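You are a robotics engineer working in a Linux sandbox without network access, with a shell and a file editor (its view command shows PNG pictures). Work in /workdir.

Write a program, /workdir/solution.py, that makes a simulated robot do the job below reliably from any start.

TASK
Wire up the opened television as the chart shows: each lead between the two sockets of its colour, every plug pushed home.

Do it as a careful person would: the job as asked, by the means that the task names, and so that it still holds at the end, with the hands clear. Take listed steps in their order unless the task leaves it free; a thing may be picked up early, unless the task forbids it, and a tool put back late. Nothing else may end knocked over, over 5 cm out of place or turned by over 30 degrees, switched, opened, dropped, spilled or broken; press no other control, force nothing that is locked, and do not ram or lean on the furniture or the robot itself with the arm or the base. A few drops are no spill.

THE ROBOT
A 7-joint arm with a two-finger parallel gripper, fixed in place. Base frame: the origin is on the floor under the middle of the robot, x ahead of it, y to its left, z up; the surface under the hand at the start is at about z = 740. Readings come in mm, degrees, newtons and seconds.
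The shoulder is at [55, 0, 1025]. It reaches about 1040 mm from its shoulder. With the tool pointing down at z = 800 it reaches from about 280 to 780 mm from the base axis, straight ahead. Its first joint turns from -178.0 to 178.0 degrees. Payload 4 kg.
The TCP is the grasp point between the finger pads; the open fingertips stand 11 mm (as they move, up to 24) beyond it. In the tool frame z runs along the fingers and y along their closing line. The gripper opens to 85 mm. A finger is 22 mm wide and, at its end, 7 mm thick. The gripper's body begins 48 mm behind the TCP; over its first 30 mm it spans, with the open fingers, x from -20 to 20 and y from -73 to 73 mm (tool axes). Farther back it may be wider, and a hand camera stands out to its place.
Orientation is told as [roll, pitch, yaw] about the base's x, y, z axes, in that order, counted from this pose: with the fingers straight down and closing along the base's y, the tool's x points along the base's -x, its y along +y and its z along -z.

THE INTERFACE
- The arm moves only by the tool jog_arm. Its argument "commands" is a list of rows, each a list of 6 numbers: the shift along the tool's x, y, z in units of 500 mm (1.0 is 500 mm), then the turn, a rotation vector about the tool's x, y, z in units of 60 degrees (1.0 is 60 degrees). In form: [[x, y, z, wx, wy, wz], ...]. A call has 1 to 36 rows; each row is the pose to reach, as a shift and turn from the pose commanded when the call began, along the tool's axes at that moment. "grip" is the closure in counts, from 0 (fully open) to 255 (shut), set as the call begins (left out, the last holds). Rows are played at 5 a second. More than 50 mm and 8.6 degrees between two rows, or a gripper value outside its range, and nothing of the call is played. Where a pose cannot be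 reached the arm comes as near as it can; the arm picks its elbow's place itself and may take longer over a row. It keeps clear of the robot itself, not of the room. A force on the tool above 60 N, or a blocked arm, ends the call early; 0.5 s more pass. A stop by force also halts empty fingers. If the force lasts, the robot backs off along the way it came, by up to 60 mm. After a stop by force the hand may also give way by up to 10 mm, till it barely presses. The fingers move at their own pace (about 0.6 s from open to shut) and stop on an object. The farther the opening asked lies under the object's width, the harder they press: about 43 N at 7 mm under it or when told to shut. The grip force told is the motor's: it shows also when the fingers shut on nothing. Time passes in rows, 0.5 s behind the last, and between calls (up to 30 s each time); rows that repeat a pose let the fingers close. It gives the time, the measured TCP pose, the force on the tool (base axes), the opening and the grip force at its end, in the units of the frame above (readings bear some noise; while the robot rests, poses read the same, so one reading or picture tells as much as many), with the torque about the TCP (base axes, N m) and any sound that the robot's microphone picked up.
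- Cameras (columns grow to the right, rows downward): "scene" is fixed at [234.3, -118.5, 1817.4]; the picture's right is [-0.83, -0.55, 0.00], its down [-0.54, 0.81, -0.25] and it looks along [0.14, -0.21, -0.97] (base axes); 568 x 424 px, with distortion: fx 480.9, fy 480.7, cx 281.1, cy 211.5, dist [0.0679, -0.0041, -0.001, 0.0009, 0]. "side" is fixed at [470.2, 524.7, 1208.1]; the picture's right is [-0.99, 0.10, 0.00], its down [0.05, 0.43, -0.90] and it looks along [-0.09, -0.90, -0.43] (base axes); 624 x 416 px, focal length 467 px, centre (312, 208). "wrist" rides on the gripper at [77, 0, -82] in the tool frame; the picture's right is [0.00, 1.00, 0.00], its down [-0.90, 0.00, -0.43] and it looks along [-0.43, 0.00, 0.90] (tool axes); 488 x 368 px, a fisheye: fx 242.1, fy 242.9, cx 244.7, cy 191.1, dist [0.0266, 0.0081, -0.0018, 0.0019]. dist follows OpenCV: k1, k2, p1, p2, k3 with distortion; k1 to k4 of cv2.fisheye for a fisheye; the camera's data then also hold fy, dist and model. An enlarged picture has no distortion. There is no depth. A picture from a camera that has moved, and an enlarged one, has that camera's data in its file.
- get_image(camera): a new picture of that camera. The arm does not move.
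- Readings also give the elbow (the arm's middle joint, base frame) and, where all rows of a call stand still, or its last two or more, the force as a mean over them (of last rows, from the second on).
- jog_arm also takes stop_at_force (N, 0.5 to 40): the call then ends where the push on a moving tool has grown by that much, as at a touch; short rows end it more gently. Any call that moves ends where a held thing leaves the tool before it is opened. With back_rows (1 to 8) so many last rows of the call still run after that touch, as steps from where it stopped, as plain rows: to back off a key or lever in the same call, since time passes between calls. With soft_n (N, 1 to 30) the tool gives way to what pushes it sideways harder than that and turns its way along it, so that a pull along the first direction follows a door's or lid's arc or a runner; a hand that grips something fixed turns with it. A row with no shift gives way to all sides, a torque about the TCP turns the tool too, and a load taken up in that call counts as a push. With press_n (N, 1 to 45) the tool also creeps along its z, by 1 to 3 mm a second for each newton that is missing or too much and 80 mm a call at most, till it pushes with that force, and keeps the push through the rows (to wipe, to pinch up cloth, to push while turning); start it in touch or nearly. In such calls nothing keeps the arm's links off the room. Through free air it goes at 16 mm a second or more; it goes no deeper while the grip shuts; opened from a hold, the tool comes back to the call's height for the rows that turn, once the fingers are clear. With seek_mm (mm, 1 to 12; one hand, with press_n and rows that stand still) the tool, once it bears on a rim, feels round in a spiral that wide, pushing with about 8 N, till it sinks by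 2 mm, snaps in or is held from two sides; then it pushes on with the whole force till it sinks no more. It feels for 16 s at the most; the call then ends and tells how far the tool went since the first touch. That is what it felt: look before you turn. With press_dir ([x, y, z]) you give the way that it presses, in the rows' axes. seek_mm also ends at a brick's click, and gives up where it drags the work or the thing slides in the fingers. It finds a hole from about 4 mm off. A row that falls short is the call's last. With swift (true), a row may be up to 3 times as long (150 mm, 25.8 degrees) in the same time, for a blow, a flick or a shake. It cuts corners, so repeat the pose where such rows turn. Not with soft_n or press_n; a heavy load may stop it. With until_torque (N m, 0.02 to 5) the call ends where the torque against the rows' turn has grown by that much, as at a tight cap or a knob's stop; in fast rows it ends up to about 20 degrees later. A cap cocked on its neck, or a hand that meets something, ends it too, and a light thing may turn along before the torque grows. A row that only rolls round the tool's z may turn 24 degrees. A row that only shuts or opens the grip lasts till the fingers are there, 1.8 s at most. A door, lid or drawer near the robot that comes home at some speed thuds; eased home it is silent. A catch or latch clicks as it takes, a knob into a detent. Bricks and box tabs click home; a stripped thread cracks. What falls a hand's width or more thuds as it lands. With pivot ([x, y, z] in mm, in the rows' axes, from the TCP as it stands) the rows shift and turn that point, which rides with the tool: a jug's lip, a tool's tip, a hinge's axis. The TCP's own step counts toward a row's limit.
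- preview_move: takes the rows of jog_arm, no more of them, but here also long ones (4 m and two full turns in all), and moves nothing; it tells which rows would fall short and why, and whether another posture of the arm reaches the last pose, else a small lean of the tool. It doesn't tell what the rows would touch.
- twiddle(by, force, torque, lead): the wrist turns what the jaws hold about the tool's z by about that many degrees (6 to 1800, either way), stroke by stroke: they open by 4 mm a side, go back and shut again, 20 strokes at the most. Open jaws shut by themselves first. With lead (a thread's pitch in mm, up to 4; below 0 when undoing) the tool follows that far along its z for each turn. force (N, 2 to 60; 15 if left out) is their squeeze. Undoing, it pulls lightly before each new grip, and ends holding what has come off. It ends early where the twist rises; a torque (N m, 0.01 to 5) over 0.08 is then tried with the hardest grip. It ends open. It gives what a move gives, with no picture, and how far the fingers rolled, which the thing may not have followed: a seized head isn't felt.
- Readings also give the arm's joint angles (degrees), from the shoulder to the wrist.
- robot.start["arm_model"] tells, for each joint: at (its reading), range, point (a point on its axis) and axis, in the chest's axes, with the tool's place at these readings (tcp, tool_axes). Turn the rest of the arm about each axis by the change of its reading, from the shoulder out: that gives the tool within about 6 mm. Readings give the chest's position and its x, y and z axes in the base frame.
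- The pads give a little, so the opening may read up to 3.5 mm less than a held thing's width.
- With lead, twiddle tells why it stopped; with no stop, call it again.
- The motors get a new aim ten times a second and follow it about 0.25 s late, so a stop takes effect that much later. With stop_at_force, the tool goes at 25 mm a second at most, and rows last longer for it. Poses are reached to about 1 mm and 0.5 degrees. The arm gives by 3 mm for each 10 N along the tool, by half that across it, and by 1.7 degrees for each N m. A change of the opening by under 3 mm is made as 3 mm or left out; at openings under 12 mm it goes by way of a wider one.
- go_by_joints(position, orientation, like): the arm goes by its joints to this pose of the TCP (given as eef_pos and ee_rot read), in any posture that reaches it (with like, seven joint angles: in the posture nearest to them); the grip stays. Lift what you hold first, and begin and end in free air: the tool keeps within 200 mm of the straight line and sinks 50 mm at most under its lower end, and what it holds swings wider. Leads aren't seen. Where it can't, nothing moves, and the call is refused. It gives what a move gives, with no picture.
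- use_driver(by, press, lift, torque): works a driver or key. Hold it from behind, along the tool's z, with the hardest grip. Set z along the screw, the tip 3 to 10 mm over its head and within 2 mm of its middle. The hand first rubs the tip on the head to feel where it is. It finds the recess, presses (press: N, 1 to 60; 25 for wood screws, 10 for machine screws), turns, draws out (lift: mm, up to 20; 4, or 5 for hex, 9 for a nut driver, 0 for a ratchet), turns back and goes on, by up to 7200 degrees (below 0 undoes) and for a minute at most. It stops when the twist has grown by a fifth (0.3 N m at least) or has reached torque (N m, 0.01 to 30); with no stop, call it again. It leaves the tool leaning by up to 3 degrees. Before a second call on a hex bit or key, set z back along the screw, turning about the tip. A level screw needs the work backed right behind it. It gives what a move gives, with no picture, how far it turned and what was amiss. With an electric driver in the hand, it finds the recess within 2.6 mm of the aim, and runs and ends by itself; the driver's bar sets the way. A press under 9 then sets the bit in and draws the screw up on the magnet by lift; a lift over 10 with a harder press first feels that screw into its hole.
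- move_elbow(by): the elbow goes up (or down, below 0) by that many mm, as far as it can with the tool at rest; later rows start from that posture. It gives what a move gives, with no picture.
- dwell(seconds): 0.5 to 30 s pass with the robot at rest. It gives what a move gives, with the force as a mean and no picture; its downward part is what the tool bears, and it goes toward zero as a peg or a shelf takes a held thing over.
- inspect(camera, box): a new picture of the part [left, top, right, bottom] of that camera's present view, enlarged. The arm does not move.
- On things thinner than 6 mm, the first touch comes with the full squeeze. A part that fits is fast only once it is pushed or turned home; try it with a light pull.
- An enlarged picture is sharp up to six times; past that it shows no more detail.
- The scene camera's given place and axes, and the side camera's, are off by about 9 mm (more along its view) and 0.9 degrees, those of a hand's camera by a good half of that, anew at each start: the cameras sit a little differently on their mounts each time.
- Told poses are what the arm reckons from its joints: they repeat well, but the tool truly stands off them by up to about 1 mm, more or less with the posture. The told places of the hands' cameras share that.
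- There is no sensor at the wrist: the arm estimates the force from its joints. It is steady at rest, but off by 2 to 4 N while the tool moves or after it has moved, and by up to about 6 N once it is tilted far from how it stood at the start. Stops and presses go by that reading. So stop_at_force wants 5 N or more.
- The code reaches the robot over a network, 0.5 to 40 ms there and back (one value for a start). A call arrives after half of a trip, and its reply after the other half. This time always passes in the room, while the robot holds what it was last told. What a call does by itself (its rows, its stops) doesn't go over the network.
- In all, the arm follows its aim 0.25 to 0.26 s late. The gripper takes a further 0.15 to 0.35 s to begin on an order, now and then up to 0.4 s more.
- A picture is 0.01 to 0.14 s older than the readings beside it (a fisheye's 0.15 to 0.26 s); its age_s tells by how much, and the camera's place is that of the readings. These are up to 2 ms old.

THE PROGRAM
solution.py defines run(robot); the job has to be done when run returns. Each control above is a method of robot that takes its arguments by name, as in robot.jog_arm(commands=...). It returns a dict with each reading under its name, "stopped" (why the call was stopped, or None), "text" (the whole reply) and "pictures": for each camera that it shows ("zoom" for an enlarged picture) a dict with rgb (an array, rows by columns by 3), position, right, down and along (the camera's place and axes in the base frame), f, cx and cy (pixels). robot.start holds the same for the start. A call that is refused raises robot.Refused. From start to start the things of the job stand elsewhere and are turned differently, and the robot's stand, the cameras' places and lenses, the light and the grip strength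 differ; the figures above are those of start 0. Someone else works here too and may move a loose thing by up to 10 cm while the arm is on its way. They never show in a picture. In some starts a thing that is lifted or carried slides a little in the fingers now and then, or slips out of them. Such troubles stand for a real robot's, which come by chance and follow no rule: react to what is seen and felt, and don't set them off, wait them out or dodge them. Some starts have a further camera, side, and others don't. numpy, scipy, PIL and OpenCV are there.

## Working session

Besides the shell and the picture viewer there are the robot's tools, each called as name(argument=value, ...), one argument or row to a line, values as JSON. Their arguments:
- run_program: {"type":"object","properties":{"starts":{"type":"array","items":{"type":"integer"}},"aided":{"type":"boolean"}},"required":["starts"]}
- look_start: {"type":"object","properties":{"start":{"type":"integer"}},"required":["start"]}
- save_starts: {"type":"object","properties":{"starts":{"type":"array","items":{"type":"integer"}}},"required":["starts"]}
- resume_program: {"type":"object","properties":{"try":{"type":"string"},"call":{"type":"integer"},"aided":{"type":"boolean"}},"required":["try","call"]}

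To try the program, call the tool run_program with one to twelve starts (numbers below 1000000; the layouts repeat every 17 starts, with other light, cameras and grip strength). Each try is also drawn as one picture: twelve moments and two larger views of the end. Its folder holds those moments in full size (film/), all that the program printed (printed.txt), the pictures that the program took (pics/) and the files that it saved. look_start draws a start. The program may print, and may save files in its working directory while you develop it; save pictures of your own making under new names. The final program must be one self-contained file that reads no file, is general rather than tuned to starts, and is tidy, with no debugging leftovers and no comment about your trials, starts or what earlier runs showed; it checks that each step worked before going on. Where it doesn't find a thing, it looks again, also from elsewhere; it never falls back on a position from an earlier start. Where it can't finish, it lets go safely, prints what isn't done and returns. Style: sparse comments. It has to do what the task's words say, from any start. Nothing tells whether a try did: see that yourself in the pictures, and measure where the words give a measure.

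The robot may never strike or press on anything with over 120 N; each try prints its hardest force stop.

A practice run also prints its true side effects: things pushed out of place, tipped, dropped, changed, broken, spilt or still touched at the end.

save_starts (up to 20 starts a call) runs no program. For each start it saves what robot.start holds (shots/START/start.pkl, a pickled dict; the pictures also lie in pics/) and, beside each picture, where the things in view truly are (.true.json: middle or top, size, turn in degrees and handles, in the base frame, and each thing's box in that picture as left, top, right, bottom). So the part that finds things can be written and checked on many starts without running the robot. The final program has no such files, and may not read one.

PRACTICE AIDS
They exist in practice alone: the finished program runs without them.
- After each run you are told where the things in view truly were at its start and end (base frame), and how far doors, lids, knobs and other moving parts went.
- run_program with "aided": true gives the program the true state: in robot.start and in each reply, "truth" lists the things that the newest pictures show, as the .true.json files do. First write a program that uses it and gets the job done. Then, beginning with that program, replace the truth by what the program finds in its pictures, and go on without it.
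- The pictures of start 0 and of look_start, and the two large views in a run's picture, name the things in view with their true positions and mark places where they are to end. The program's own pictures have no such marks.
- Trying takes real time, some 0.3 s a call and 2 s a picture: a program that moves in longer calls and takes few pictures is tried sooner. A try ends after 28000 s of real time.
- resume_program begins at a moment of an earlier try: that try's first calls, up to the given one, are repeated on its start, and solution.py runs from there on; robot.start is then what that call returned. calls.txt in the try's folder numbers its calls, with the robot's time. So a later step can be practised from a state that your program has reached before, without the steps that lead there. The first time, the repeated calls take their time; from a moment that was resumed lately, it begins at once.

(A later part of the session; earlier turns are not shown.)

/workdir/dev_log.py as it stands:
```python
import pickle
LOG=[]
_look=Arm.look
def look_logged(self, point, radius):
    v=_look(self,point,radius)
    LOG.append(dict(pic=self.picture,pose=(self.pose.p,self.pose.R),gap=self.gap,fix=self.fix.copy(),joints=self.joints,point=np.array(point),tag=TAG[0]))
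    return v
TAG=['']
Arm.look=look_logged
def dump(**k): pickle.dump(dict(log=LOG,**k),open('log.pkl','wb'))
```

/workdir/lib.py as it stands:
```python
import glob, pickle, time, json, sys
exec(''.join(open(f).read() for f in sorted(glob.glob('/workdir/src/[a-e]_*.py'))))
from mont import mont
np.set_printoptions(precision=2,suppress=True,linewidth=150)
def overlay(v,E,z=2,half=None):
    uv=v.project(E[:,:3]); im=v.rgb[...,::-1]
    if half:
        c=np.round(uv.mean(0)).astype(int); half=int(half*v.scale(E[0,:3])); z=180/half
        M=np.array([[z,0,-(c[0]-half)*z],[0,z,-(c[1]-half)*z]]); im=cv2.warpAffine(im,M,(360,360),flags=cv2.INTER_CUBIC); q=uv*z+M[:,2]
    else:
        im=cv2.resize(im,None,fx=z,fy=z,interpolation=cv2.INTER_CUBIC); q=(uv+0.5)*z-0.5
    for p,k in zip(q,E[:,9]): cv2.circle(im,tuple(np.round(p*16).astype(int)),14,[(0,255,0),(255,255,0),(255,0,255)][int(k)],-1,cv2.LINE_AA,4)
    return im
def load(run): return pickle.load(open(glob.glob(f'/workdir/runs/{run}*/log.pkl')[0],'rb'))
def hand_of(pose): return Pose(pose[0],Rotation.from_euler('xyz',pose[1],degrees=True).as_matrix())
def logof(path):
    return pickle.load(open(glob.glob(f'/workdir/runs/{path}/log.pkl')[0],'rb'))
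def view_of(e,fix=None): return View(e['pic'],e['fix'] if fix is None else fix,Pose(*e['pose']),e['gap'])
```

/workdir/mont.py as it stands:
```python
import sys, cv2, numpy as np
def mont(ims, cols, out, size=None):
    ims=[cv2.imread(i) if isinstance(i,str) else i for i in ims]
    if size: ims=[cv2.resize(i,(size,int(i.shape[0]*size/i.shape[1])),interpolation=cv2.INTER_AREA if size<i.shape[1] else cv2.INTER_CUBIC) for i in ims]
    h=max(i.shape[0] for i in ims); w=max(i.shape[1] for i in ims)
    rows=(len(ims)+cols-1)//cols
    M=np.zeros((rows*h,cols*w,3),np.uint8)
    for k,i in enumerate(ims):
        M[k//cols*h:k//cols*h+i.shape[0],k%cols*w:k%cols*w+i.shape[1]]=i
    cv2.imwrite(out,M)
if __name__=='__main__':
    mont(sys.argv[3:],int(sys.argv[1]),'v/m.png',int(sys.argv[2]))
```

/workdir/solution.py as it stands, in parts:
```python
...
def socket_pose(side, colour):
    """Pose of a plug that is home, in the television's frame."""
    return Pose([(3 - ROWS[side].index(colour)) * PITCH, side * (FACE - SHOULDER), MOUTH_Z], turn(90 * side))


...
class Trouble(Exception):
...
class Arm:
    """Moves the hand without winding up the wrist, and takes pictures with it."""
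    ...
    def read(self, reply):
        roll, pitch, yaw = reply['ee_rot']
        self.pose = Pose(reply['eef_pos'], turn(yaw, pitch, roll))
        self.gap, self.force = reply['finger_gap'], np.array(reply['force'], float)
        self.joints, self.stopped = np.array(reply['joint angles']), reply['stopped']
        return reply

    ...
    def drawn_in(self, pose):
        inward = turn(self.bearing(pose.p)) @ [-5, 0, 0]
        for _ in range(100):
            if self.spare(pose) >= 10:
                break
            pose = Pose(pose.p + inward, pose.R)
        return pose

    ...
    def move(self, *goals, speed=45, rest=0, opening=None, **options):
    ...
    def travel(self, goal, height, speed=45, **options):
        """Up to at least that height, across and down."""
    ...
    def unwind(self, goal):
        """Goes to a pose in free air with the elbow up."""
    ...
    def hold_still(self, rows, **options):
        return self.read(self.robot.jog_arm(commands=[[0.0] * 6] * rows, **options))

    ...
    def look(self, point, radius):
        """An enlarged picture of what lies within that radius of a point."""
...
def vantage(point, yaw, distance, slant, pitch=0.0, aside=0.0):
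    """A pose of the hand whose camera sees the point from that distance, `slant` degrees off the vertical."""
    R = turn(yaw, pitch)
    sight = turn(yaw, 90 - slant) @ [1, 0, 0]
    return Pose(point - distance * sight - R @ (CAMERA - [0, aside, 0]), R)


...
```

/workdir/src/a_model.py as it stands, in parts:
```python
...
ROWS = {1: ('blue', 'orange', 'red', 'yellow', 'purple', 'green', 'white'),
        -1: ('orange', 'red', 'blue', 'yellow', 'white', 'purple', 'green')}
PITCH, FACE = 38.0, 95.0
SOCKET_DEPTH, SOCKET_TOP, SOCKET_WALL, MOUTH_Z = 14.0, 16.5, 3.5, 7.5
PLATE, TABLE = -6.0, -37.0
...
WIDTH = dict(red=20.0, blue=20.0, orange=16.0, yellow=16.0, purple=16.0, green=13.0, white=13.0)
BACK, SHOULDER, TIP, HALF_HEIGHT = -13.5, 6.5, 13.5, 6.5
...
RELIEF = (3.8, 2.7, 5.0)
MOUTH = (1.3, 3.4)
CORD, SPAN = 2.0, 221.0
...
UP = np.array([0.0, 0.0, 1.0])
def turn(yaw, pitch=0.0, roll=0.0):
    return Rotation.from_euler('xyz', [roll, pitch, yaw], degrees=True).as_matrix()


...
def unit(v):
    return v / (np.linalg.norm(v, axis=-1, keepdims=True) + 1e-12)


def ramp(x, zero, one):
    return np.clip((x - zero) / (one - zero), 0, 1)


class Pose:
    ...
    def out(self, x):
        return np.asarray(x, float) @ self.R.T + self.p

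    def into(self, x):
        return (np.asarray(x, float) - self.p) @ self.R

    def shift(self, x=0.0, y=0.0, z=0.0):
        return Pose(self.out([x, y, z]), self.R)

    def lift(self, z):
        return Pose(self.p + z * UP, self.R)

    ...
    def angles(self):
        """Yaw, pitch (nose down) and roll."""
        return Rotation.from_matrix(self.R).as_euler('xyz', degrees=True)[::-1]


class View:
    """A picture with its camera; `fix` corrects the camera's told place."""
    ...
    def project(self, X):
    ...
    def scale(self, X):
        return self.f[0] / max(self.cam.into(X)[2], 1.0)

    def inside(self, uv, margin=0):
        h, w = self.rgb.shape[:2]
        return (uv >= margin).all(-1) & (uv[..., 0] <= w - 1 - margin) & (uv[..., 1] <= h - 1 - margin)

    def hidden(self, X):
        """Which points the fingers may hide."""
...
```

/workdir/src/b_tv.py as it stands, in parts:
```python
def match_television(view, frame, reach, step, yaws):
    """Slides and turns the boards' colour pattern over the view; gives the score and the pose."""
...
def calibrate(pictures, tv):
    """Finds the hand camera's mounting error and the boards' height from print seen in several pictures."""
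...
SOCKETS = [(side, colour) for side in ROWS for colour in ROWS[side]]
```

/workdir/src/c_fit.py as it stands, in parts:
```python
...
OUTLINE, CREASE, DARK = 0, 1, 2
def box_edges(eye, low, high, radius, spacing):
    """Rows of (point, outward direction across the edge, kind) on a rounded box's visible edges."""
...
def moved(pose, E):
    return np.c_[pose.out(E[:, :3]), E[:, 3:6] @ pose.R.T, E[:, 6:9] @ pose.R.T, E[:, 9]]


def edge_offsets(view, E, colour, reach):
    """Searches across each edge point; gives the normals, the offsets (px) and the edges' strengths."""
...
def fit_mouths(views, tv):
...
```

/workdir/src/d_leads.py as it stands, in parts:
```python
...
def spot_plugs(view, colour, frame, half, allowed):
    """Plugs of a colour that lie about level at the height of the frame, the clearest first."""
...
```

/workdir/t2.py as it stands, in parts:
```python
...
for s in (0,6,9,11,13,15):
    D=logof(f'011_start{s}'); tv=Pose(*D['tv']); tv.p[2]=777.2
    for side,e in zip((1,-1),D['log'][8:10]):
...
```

View /workdir/v/m.png

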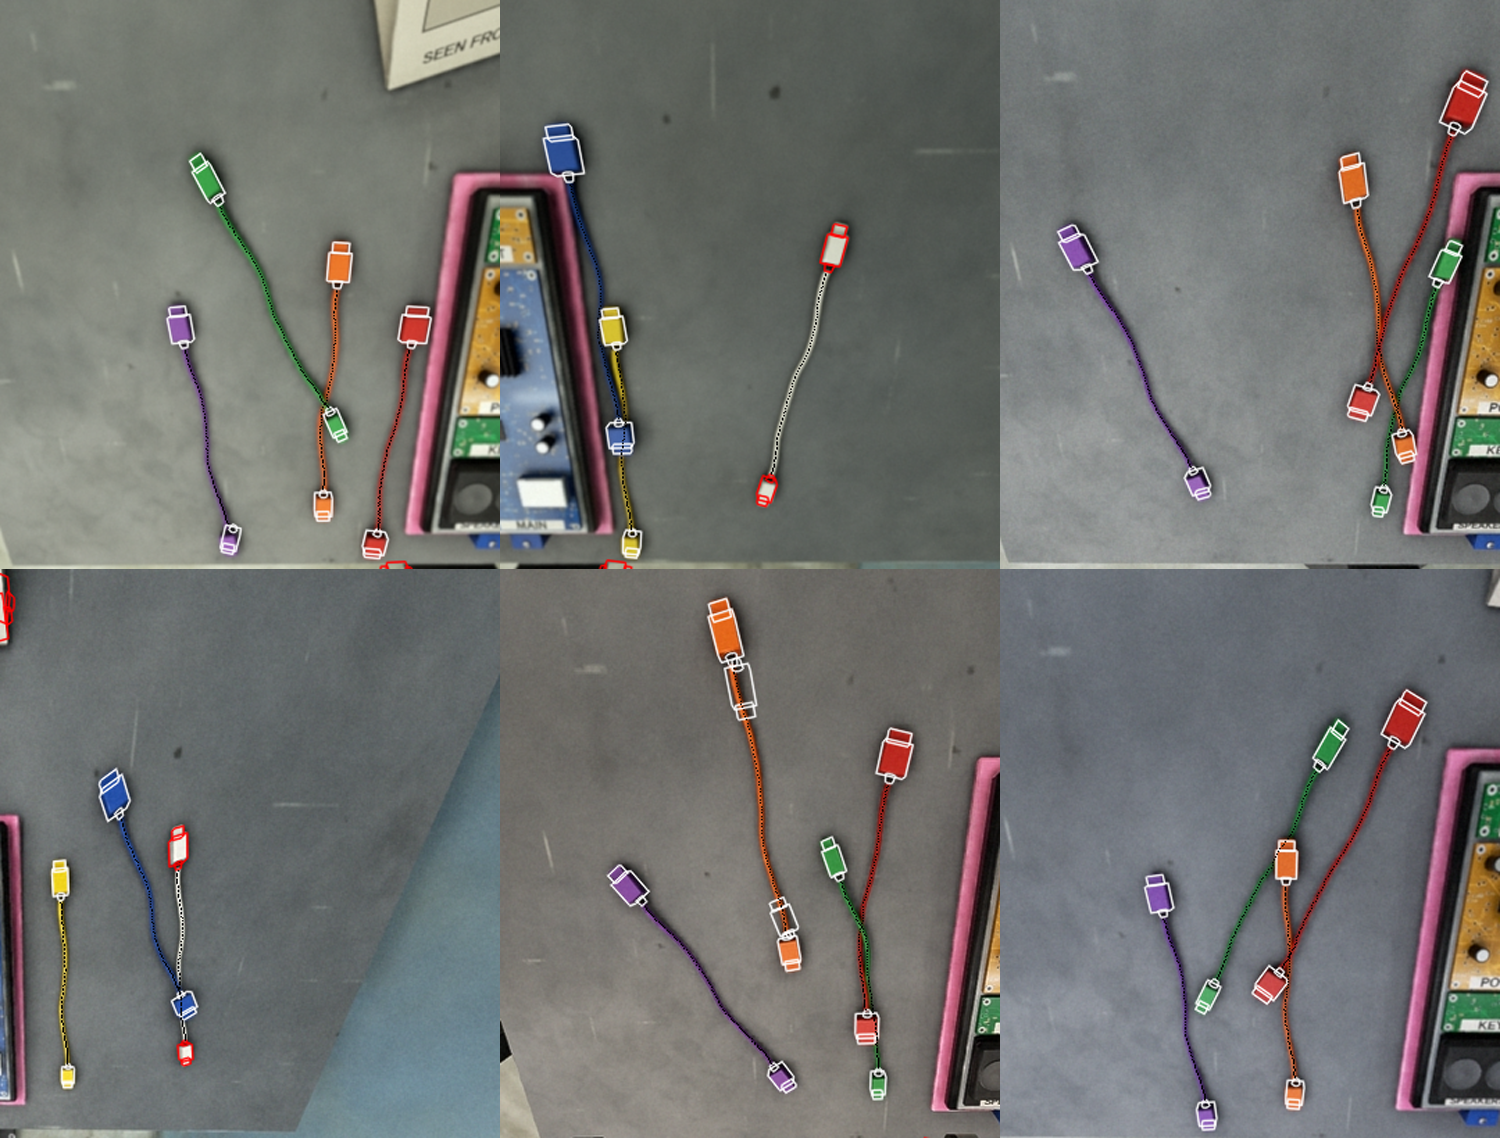

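```bash
cd /workdir && ls shots/0 shots/0/pics; python3 - <<'E'
import json,glob
d=json.load(open(sorted(glob.glob('/workdir/shots/0/**/*scene*.true.json',recursive=True))[0]))
for t in (d if isinstance(d,list) else d.get('things',d)): print(str(t)[:230])
E
ls runs/011_start0
```

```text
shots/0:
pics
start.pkl

shots/0/pics:
000_scene.json
000_scene.png
000_scene.true.json
000_side.json
000_side.png
000_side.true.json
000_wrist.json
000_wrist.png
000_wrist.true.json
{'name': 'red lead', 'centre': [491.0, -131.0, 743.0], 'corners': [[430.0, -62.0, 746.0], [430.0, -62.0, 746.0], [553.0, -201.0, 746.0], [553.0, -201.0, 746.0]], 'top_z': 746.0, 'box': [187, 220, 196, 300]}
{'name': 'red plug', 'centre': [418.0, -49.0, 746.0], 'size': [20.0, 13.0, 27.0], 'yaw': 41.0, 'tilt': 90, 'foot_top_z': [740.0, 753.0], 'box': [190, 300, 200, 317]}
{'name': 'red plug', 'centre': [564.0, -215.0, 746.0], 'size': [20.0, 13.0, 27.0], 'yaw': -139.0, 'tilt': 90, 'foot_top_z': [740.0, 753.0], 'box': [183, 207, 193, 221]}
{'name': 'green lead', 'centre': [648.0, -139.0, 743.0], 'corners': [[737.0, -167.0, 746.0], [559.0, -114.0, 747.0], [559.0, -114.0, 747.0], [737.0, -167.0, 746.0]], 'top_z': 747.0, 'box': [115, 189, 162, 249]}
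{'name': 'green plug', 'centre': [542.0, -110.0, 747.0], 'size': [13.0, 13.0, 27.0], 'yaw': 76.0, 'tilt': 89, 'foot_top_z': [740.0, 753.0], 'box': [161, 248, 173, 261]}
{'name': 'green plug', 'centre': [753.0, -172.0, 746.0], 'size': [13.0, 13.0, 27.0], 'yaw': -108.0, 'tilt': 90, 'foot_top_z': [740.0, 753.0], 'box': [106, 177, 117, 190]}
{'name': 'orange lead', 'centre': [567.0, -121.0, 743.0], 'corners': [[502.0, -55.0, 746.0], [502.0, -55.0, 746.0], [631.0, -189.0, 746.0], [631.0, -189.0, 746.0]], 'top_z': 746.0, 'box': [157, 206, 167, 285]}
{'name': 'orange plug', 'centre': [489.0, -43.0, 746.0], 'size': [16.0, 13.0, 27.0], 'yaw': 47.0, 'tilt': 90, 'foot_top_z': [740.0, 753.0], 'box': [163, 284, 172, 300]}
{'name': 'orange plug', 'centre': [643.0, -202.0, 746.0], 'size': [16.0, 13.0, 27.0], 'yaw': -136.0, 'tilt': 90, 'foot_top_z': [740.0, 753.0], 'box': [153, 192, 162, 207]}
{'name': 'purple lead', 'centre': [615.0, -12.0, 743.0], 'corners': [[688.0, -69.0, 746.0], [540.0, 44.0, 746.0], [540.0, 44.0, 746.0], [688.0, -69.0, 746.0]], 'top_z': 746.0, 'box': [103, 235, 125, 313]}
{'name': 'purple plug', 'centre': [526.0, 54.0, 746.0], 'size': [16.0, 13.0, 27.0], 'yaw': 53.0, 'tilt': 90, 'foot_top_z': [740.0, 753.0], 'box': [121, 312, 131, 328]}
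{'name': 'purple plug', 'centre': [702.0, -80.0, 746.0], 'size': [16.0, 13.0, 27.0], 'yaw': -127.0, 'tilt': 90, 'foot_top_z': [740.0, 753.0], 'box': [98, 220, 108, 236]}
{'name': 'yellow lead', 'centre': [135.0, -487.0, 743.0], 'corners': [[70.0, -420.0, 746.0], [70.0, -420.0, 746.0], [198.0, -555.0, 746.0], [198.0, -555.0, 746.0]], 'top_z': 746.0, 'box': [400, 183, 419, 259]}
{'name': 'yellow plug', 'centre': [58.0, -407.0, 746.0], 'size': [16.0, 13.0, 27.0], 'yaw': 44.0, 'tilt': 90, 'foot_top_z': [740.0, 753.0], 'box': [415, 259, 426, 274]}
{'name': 'yellow plug', 'centre': [211.0, -568.0, 746.0], 'size': [16.0, 13.0, 27.0], 'yaw': -136.0, 'tilt': 90, 'foot_top_z': [740.0, 753.0], 'box': [394, 169, 404, 183]}
{'name': 'blue lead', 'centre': [225.0, -567.0, 744.0], 'corners': [[297.0, -625.0, 746.0], [154.0, -507.0, 750.0], [154.0, -507.0, 750.0], [297.0, -625.0, 746.0]], 'top_z': 750.0, 'box': [380, 137, 407, 207]}
calls.txt
film
film.png
log.pkl
pics
printed.txt
solution.py
```

```bash
cd /workdir && cat > t3.py <<'E'
from lib import *
import lib
S=(0,6,9,11,13,15); data=[]
for s in S:
    D=logof(f'011_start{s}'); tv=Pose(*D['tv']); L=D['log']
    fix,z=calibrate([e['pic'] for e in L[:8]],tv); tv.p[2]=z
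    views=[view_of(e,fix) for e in L[:8]]
    sc,tv=match_television(views[0],tv,20,2,np.arange(-3,3.1,1))
    tv2,ag=fit_mouths([views[k] for k in (3,4,6,7)],tv)
    print(s,z.round(2),tv.p,tv.angles()[0].round(2),'->',tv2.p,tv2.angles(),round(ag,2))
    data.append((views,tv2,z))
def edges(g,side,c):
    P,F,Z,a,b=g; half=WIDTH[c]/2-a; rows=[]
    for s in (-1,1):
        rows+=[[SHOULDER,y,s*b,0,1,0,0,0,s,DARK] for y in np.linspace(-half,half,10)[1:-1]]
        rows+=[[SHOULDER,s*half,z,0,0,1,0,s,0,DARK] for z in np.linspace(-b,b,6)[1:-1]]
    return moved(Pose([(3-ROWS[side].index(c))*P,side*(F-SHOULDER),Z],turn(90*side)),np.array(rows,float))
x=np.r_[38,95,7.5,1.3,3.4,np.zeros(3*len(S))]
def tvof(x,k): 
    p=data[k][1].p.copy(); p[2]=data[k][2]; d=x[5+3*k:8+3*k]
    return Pose(p,turn(data[k][1].angles()[0]))*Pose([d[0],d[1],0],turn(d[2]))
for reach in (2.5,1.5,1,0.8):
    obs=[]
    for k,(views,_,_) in enumerate(data):
        tv=tvof(x,k); E=np.vstack([edges(x[:5],*s) for s in SOCKETS])
        for j in (3,4,6,7):
            v=views[j]; sight=unit(tv.into(v.cam.p)-E[:,:3]); W=moved(tv,E)
            keep=(sight[:,1]*np.sign(E[:,1])<-0.3)&v.inside(v.project(W[:,:3]),4)&~v.hidden(W[:,:3])
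            if keep.sum()<5: continue
            n,o,st=edge_offsets(v,W[keep],None,reach)
            obs.append((k,v,keep,n,v.project(W[keep,:3])+o[:,None]*n,ramp(st,0.01,0.06)/v.scale(W[keep][0,:3]),j))
    def res(x,split=False):
        E=np.vstack([edges(x[:5],*s) for s in SOCKETS])[:,:3]
        r=[((v.project(tvof(x,k).out(E[keep]))-uv)*n).sum(1)*w for k,v,keep,n,uv,w,j in obs]
        return r if split else np.concatenate(r)
    x=least_squares(res,x,loss='cauchy',f_scale=0.3).x; print(x[:5],np.median(np.abs(res(x))))
for r,o in zip(res(x,True),obs): print(S[o[0]],o[6],len(r),np.median(np.abs(r)).round(2),end=' | ')
print(); print([ (tvof(x,k).p,tvof(x,k).angles()[0].round(2)) for k in range(6)])
E
python3 t3.py
```

```text
0 777.46 [ 354.35 -354.04  777.46] -45.0 -> [ 355.06 -353.23  777.57] [-44.72  -0.01   0.  ] 0.52
6 777.39 [402.     2.   777.39] 0.0 -> [399.71   0.09 778.14] [-0.25  0.    0.  ] 0.65
9 776.79 [ 495.61 -354.09  776.79] -45.0 -> [ 494.33 -353.02  777.11] [-44.98   0.01   0.  ] 0.71
11 777.56 [ 355.26 -494.35  777.56] -45.0 -> [ 352.99 -495.54  778.32] [-44.99   0.01   0.  ] 0.63
13 777.37 [ 356.58 -282.93  777.37] -45.0 -> [ 352.77 -282.58  777.93] [-45.17   0.     0.  ] 0.76
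15 776.71 [402.     0.   776.71] 0.0 -> [400.28   0.15 776.98] [0.25 0.   0.  ] 0.59
[38.58 97.24  5.92  1.64  3.1 ] 0.1332264833864135
[38.58 97.22  5.95  1.65  3.09] 0.11584168836505941
[38.58 97.21  5.96  1.65  3.08] 0.1159052147858911
[38.58 97.21  5.96  1.65  3.08] 0.11616277988040441
0 4 164 0.26 | 0 7 168 0.09 | 6 4 168 0.08 | 6 7 168 0.09 | 9 4 168 0.07 | 9 7 168 0.1 | 11 4 168 0.12 | 11 7 168 0.26 | 13 4 162 0.1 | 13 7 159 0.16 | 15 4 168 0.15 | 15 7 168 0.07 | 
[(array([ 354.51, -353.25,  777.46]), np.float64(-44.82)), (array([399.5 ,   0.25, 777.39]), np.float64(-0.14)), (array([ 494.42, -353.11,  776.79]), np.float64(-44.99)), (array([ 352.78, -495.53,  777.56]), np.float64(-45.11)), (array([ 352.66, -282.72,  777.37]), np.float64(-45.26)), (array([400.19,  -0.01, 776.71]), np.float64(0.11))]
```

```bash
cd /workdir && cat >> t3.py <<'E'
print('boxes')
def bedges(g,side,c,eye):
    P,F,D,T,Wl,r=g; half=WIDTH[c]/2+Wl
    pose=Pose([(3-ROWS[side].index(c))*P,side*F,0],turn(90*side))
    return pose,(0,-half,0),(D,half,T),r
x0=x.copy(); g=np.array([38.3,95,14,16.5,3.5,1.0])
def mk(g,k,v,x,keepz=None):
    tv=tvof(x,k); out=[]
    for side,c in SOCKETS:
        pose,lo,hi,r=bedges(g,side,c,None); pose=tv*pose
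        key=(k,id(v),side,c)
        if key not in EYE: EYE[key]=pose.into(v.cam.p)
        E=box_edges(EYE[key],np.array(lo),np.array(hi),r,100)
        out.append((c,moved(pose,E),E[:,2]>3))
    return out
EYE={}
y=np.r_[g,x0[5:]]
def xx(y): return np.r_[np.zeros(5),y[6:]]
for reach in (2.5,1.5,1):
    obs=[]
    for k,(views,_,_) in enumerate(data):
        for j in (1,2,3,4,5,6,7):
            v=views[j]; items=[]
            for i,(c,W,up) in enumerate(mk(y[:6],k,v,xx(y))):
                keep=up&v.inside(v.project(W[:,:3]),4)&~v.hidden(W[:,:3])&(W[:,9]==OUTLINE)
                if keep.sum()<1 or c=='white': continue
                n,o,st=edge_offsets(v,W[keep],c,reach)
                items.append((i,keep,n,v.project(W[keep,:3])+o[:,None]*n,ramp(st,0.01,0.06)/v.scale(W[keep][0,:3])))
            obs.append((k,v,items))
    def res(y):
        r=[]
        for k,v,items in obs:
            M=mk(y[:6],k,v,xx(y))
            r+=[((v.project(M[i][1][keep,:3])-uv)*n).sum(1)*w for i,keep,n,uv,w in items]
        return np.concatenate(r)
    y=least_squares(res,y,loss='cauchy',f_scale=0.3,max_nfev=4).x; print(y[:6],np.median(np.abs(res(y))),len(res(y)))
print([ (tvof(xx(y),k).p,tvof(xx(y),k).angles()[0].round(2)) for k in range(6)])
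E
time python3 t3.py | tail -5
```

```text
[38.58 97.21  5.96  1.65  3.08] 0.1159052147858911
[38.58 97.21  5.96  1.65  3.08] 0.11616277988040441
0 4 164 0.26 | 0 7 168 0.09 | 6 4 168 0.08 | 6 7 168 0.09 | 9 4 168 0.07 | 9 7 168 0.1 | 11 4 168 0.12 | 11 7 168 0.26 | 13 4 162 0.1 | 13 7 159 0.16 | 15 4 168 0.15 | 15 7 168 0.07 | 
[(array([ 354.51, -353.25,  777.46]), np.float64(-44.82)), (array([399.5 ,   0.25, 777.39]), np.float64(-0.14)), (array([ 494.42, -353.11,  776.79]), np.float64(-44.99)), (array([ 352.78, -495.53,  777.56]), np.float64(-45.11)), (array([ 352.66, -282.72,  777.37]), np.float64(-45.26)), (array([400.19,  -0.01, 776.71]), np.float64(0.11))]
boxesTraceback (most recent call last):
  File "/workdir/t3.py", line 74, in <module>
    y=least_squares(res,y,loss='cauchy',f_scale=0.3,max_nfev=4).x; print(y[:6],np.median(np.abs(res(y))),len(res(y)))
      ~~~~~~~~~~~~~^^^^^^^^^^^^^^^^^^^^^^^^^^^^^^^^^^^^^^^^^^^^
    return func(*args, **kwargs)
    result = trf(vector_fun.fun, vector_fun.jac, x0, f0, J0, lb, ub, ftol, xtol,
                 gtol, max_nfev, x_scale, loss_function, tr_solver,
                 tr_options.copy(), verbose, callback=callback_wrapped)
    return trf_no_bounds(
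        fun, jac, x0, f0, J0, ftol, xtol, gtol, max_nfev, x_scale,
        loss_function, tr_solver, tr_options, verbose, callback=callback)
    f_new = fun(x_new)
    self._update_fun()
    ~~~~~~~~~~~~~~~~^^
    self.f = self.fun_wrapped(xp_copy(self.x))
             ~~~~~~~~~~~~~~~~^^^^^^^^^^^^^^^^^
    return np.atleast_1d(self.fun(x))
                         ~~~~~~~~^^^
    return self.f(x, *self.args, **self.kwargs)
           ~~~~~~^^^^^^^^^^^^^^^^^^^^^^^^^^^^^^
  File "/workdir/t3.py", line 72, in res
    r+=[((v.project(M[i][1][keep,:3])-uv)*n).sum(1)*w for i,keep,n,uv,w in items]
                    ~~~~~~~^^^^^^^^^
IndexError: boolean index did not match indexed array along axis 0; size of axis is 18 but size of corresponding boolean axis is 14

real	0m19.444s
user	0m24.336s
sys	0m1.148s
```

```bash
cd /workdir && sed -i 's/^PITCH, FACE = 38.0, 95.0/PITCH, FACE = 38.3, 95.5/; s/MOUTH_Z = 14.0, 16.5, 3.5, 7.5/MOUTH_Z = 14.0, 16.5, 3.5, 7.2/; s/^MOUTH = (1.3, 3.4)/MOUTH = (1.65, 3.1)/' src/a_model.py && cat > src/f_setup.py <<'E'
def find_television(arm):
    """Finds the television, and on it the hand camera's mounting error."""
    score, tv = match_television(View(arm.robot.start['pictures']['scene']), Pose([300, 0, 777]), 800, 10,
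                                 np.arange(-180, 180, 6))
    arm.move(arm.pose.lift(max(1, 1080 - arm.pose.p[2])))
    places = [tv] + [Pose(turn(bearing) @ [480, 0, 0] + 777 * UP, turn(bearing)) for bearing in (0, -45, -90, 45, 90)]
    for place in places:
        arm.unwind(arm.drawn_in(Pose(place.out([-20, 0, 290]), place.R @ turn(180))))
        arm.hold_still(1)
        score, tv = match_television(arm.look(place.p, 300), place, 250, 8, np.arange(-180, 180, 5))
        if score > 0.45:
            break
    else:
        raise Trouble('the television was not found')
    for _ in range(3):
        yaw, pictures = tv.angles()[0], []
        for y, bearing, distance, slant, pitch, radius in (
                (0, 180, 370, 10, 0, 230), (150, 180, 270, 20, 0, 120), (-150, 180, 270, 20, 0, 120),
                (-130, 270, 270, 20, 20, 140), (-115, 270, 240, 50, -18, 135), (-150, 180, 270, 5, 15, 120),
                (130, 90, 270, 20, 20, 140), (115, 90, 240, 50, -18, 135)):
            point = tv.out([0, y, 0])
            arm.travel(arm.drawn_in(vantage(point, yaw + bearing, distance, slant, pitch)), tv.p[2] + 120, rest=2)
            pictures.append((arm.look(point, radius), arm.picture)[1])
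        found = calibrate(pictures, tv)
        if found is not None:
            arm.fix, tv.p[2] = found
            views = [View(picture, arm.fix) for picture in pictures]
            tv = match_television(views[0], tv, 30, 3, np.arange(-6, 6.1, 1))[1]
            tv, agreement = fit_mouths(views, tv)
            if agreement > 0.3:
                return tv
    raise Trouble('the sockets were not found')


E
cat > dev2.py <<'E'
def run(robot):
    arm=Arm(robot); tv=find_television(arm); yaw=tv.angles()[0]
    def allowed(X):
        q=tv.into(X); return ((np.abs(q[...,0])>165)|(np.abs(q[...,1])>222))&(q[...,0]>-180)
    for side,c in ((1,'blue'),(1,'yellow'),(1,'white'),(-1,'green'),(-1,'yellow'),(-1,'orange')):
        S=tv*socket_pose(side,c); P=S.out([SHOULDER,0,0]); TAG[0]=('socket',side,c)
        for dist,slant,pitch,aside in ((150,0,0,0),(160,30,0,0),(160,35,0,60),(140,48,0,0)):
            arm.travel(vantage(P,yaw+90*side,dist,slant,pitch,aside),860,rest=2); arm.look(P,26)
    extra={}
    for side,cs in ((1,('red','purple','green')),(-1,('white','yellow','blue'))):
        TAG[0]=('survey',side)
        arm.travel(arm.drawn_in(Pose(tv.out([0,side*350,TABLE+310]),turn(yaw+180))),950,rest=2)
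        v=arm.look(tv.out([30,side*390,TABLE]),230)
        for c in cs:
            f=spot_plugs(v,c,tv.shift(40,side*400,TABLE+7),(260,220),allowed)[:2]
            p=min((p for _,p in f),key=lambda p:tv.into(p.p)[0]); TAG[0]=('plug',c,p.p,p.R)
            for dist,slant,pitch,aside in ((165,-3,0,0),(190,30,0,0),(190,30,0,80),(190,30,0,-80),(190,55,-20,0)):
                g=vantage(p.p,p.angles()[0],dist,slant,pitch,aside); g.p[2]=max(g.p[2],825)
                arm.travel(arm.drawn_in(g),860,rest=2); arm.look(p.p,28)
    if 'side' in robot.start['pictures']:
        sv=View(robot.start['pictures']['side']); d=sv.cam.R[:,2]
        arm.travel(Pose(tv.out([0,250,150]),turn(np.degrees(np.arctan2(d[1],d[0])))),950,rest=3,opening=28)
        uv=sv.project(arm.pose.p); extra['side']=robot.inspect(camera='side',box=[int(uv[0]-55),int(uv[1]-70),int(uv[0]+55),int(uv[1]+40)])['pictures']['zoom']; extra['hand']=(arm.pose.p,arm.pose.R,arm.gap)
    dump(tv=(tv.p,tv.R),**extra)
E
cat > build.sh <<'E'
#!/bin/bash
# usage: build.sh [dev files...]
cd /workdir
if [ -n "$1" ]; then cat src/[a-y]_*.py "$@" > solution.py; else cat src/[a-z]_*.py > solution.py; fi
python3 -c "import ast;ast.parse(open('solution.py').read())"
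E
sed -i 's/\[a-e\]_/[a-y]_/' lib.py; ./build.sh dev_log.py dev2.py; for s in 0 6 9 13 15; do ls shots/$s/pics | grep side.png; done
```

```text
000_side.png
000_side.png
000_side.png
000_side.png
000_side.png
```

run_program(
  starts=[0,9,15],
)

```text
start 0: the program ran to its end; ended at 146 s after 135 calls; force stops 0; side effects: none; picture: runs/012_start0/film.png
truly, at the start (base frame, mm): red lead middle [491.0, -131.0, 743.0]; red plug middle [418.0, -49.0, 746.0], turned 41.0 degrees; red plug middle [564.0, -215.0, 746.0], turned -139.0 degrees; green lead middle [648.0, -139.0, 743.0]; green plug middle [542.0, -110.0, 747.0], turned 76.0 degrees; green plug middle [753.0, -172.0, 746.0], turned -108.0 degrees; orange lead middle [567.0, -121.0, 743.0]; orange plug middle [489.0, -43.0, 746.0], turned 47.0 degrees; orange plug middle [643.0, -202.0, 746.0], turned -136.0 degrees; purple lead middle [615.0, -12.0, 743.0]; purple plug middle [526.0, 54.0, 746.0], turned 53.0 degrees; purple plug middle [702.0, -80.0, 746.0], turned -127.0 degrees; yellow lead middle [135.0, -487.0, 743.0]; yellow plug middle [58.0, -407.0, 746.0], turned 44.0 degrees; yellow plug middle [211.0, -568.0, 746.0], turned -136.0 degrees; blue lead middle [225.0, -567.0, 744.0]
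truly, at the end (base frame, mm): red lead middle [491.0, -131.0, 743.0]; red plug middle [418.0, -49.0, 746.0], turned 41.0 degrees; red plug middle [564.0, -215.0, 746.0], turned -139.0 degrees; green lead middle [648.0, -139.0, 743.0]; green plug middle [542.0, -110.0, 747.0], turned 76.0 degrees; green plug middle [753.0, -172.0, 746.0], turned -108.0 degrees; orange lead middle [567.0, -121.0, 743.0]; orange plug middle [489.0, -43.0, 746.0], turned 47.0 degrees; orange plug middle [643.0, -202.0, 746.0], turned -136.0 degrees; purple lead middle [615.0, -12.0, 743.0]; purple plug middle [526.0, 54.0, 746.0], turned 53.0 degrees; purple plug middle [702.0, -80.0, 746.0], turned -127.0 degrees; yellow lead middle [135.0, -487.0, 743.0]; yellow plug middle [58.0, -407.0, 746.0], turned 44.0 degrees; yellow plug middle [211.0, -568.0, 746.0], turned -136.0 degrees; blue lead middle [225.0, -567.0, 744.0]

start 9: the program ran to its end; ended at 147 s after 135 calls; force stops 0; side effects: none; picture: runs/012_start9/film.png
truly, at the start (base frame, mm): red lead middle [666.0, -180.0, 743.0]; red plug middle [590.0, -100.0, 746.0], turned 43.0 degrees; red plug middle [742.0, -261.0, 746.0], turned -136.0 degrees; green lead middle [795.0, -129.0, 743.0]; green plug middle [708.0, -61.0, 746.0], turned 49.0 degrees; green plug middle [887.0, -191.0, 746.0], turned -122.0 degrees; orange lead middle [748.0, -145.0, 743.0]; orange plug middle [675.0, -62.0, 746.0], turned 34.0 degrees; orange plug middle [836.0, -210.0, 746.0], turned -120.0 degrees; purple lead middle [887.0, -83.0, 743.0]; purple plug middle [786.0, -40.0, 746.0], turned 67.0 degrees; purple plug middle [989.0, -127.0, 746.0], turned -113.0 degrees; yellow lead middle [367.0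, -641.0, 743.0]; yellow plug middle [285.0, -566.0, 746.0], turned 47.0 degrees; yellow plug middle [448.0, -716.0, 746.0], turned -133.0 degrees; blue lead middle [214.0, -571.0, 743.0]
truly, at the end (base frame, mm): red lead middle [666.0, -180.0, 743.0]; red plug middle [590.0, -100.0, 746.0], turned 43.0 degrees; red plug middle [742.0, -261.0, 746.0], turned -136.0 degrees; green lead middle [795.0, -129.0, 743.0]; green plug middle [708.0, -61.0, 746.0], turned 49.0 degrees; green plug middle [887.0, -191.0, 746.0], turned -122.0 degrees; orange lead middle [748.0, -145.0, 743.0]; orange plug middle [675.0, -62.0, 746.0], turned 34.0 degrees; orange plug middle [836.0, -210.0, 746.0], turned -120.0 degrees; purple lead middle [887.0, -83.0, 743.0]; purple plug middle [786.0, -40.0, 746.0], turned 67.0 degrees; purple plug middle [989.0, -127.0, 746.0], turned -113.0 degrees; yellow lead middle [367.0, -641.0, 743.0]; yellow plug middle [285.0, -566.0, 746.0], turned 47.0 degrees; yellow plug middle [448.0, -716.0, 746.0], turned -133.0 degrees; blue lead middle [214.0, -571.0, 743.0]

start 15: the program crashed; ended at 57 s after 44 calls; force stops 0; side effects: none; picture: runs/012_start15/film.png
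truly, at the start (base frame, mm): red lead middle [472.0, 309.0, 744.0]; red plug middle [374.0, 360.0, 747.0], turned 58.0 degrees; red plug middle [573.0, 264.0, 746.0], turned -113.0 degrees; green lead middle [460.0, 366.0, 743.0]; green plug middle [361.0, 417.0, 746.0], turned 63.0 degrees; green plug middle [558.0, 315.0, 746.0], turned -117.0 degrees; orange lead middle [370.0, 342.0, 744.0]; orange plug middle [259.0, 334.0, 746.0], turned 93.0 degrees; orange plug middle [480.0, 346.0, 750.0], turned -89.0 degrees; purple lead middle [343.0, 437.0, 743.0]; purple plug middle [233.0, 423.0, 746.0], turned 97.0 degrees; purple plug middle [452.0, 450.0, 746.0], turned -83.0 degrees; yellow plug middle [258.0, -251.0, 746.0], turned 89.0 degrees; yellow plug middle [479.0, -254.0, 746.0], turned -91.0 degrees; blue lead middle [370.0, -338.0, 743.0]; blue plug middle [262.0, -358.0, 746.0], turned 100.0 degrees
truly, at the end (base frame, mm): red lead middle [472.0, 309.0, 744.0]; red plug middle [374.0, 360.0, 747.0], turned 58.0 degrees; red plug middle [573.0, 264.0, 746.0], turned -113.0 degrees; green lead middle [460.0, 366.0, 743.0]; green plug middle [361.0, 417.0, 746.0], turned 63.0 degrees; green plug middle [558.0, 315.0, 746.0], turned -117.0 degrees; orange lead middle [370.0, 342.0, 744.0]; orange plug middle [259.0, 334.0, 746.0], turned 93.0 degrees; orange plug middle [480.0, 346.0, 750.0], turned -89.0 degrees; purple lead middle [343.0, 437.0, 743.0]; purple plug middle [233.0, 423.0, 746.0], turned 97.0 degrees; purple plug middle [452.0, 450.0, 746.0], turned -83.0 degrees; yellow plug middle [258.0, -251.0, 746.0], turned 89.0 degrees; blue lead middle [370.0, -338.0, 743.0]; blue plug middle [262.0, -358.0, 746.0], turned 100.0 degrees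; blue plug middle [479.0, -318.0, 746.0], turned -80.0 degrees
Traceback (most recent call last):
  File "solution.py", line 725, in run
    arm.travel(vantage(P,yaw+90*side,dist,slant,pitch,aside),860,rest=2); arm.look(P,26)
    ~~~~~~~~~~^^^^^^^^^^^^^^^^^^^^^^^^^^^^^^^^^^^^^^^^^^^^^^^^^^^^^^^^^^
  File "solution.py", line 630, in travel
    raise Trouble('the hand cannot get to %s' % np.round(goal.p))
<run_path>.Trouble: the hand cannot get to [225.  81. 834.]
```

```bash
cd /workdir && cat > t2.py <<'E'
from lib import *
D=logof('012_start9'); L=D['log']
S=[e for e in L if e['tag'] and e['tag'][0]=='socket']; P=[e for e in L if e['tag'] and e['tag'][0]=='plug']
ims=[e['pic']['rgb'][...,::-1] for e in S[4:8]+S[8:9]+P[0:5]+P[15:20]]
mont(ims,5,'v/m.png',320)
v=View(D['side']); h=Pose(*D['hand'][:2]); print(D['hand'][2],v.scale(h.p),v.rgb.shape,h.into(v.cam.p))
im=v.rgb[...,::-1].copy()
for y in range(-60,61,10):
    for z in range(-24,77,10):
        q=v.project(h.out([-11,y,z])); cv2.circle(im,(int(q[0]),int(q[1])),1,(0,0,255),-1)
cv2.imwrite('v/m2.png',im)
E
python3 t2.py
```

```text
27.7 2.162299049967573 (416, 624, 3) [-844.59  -91.66  300.47]
```

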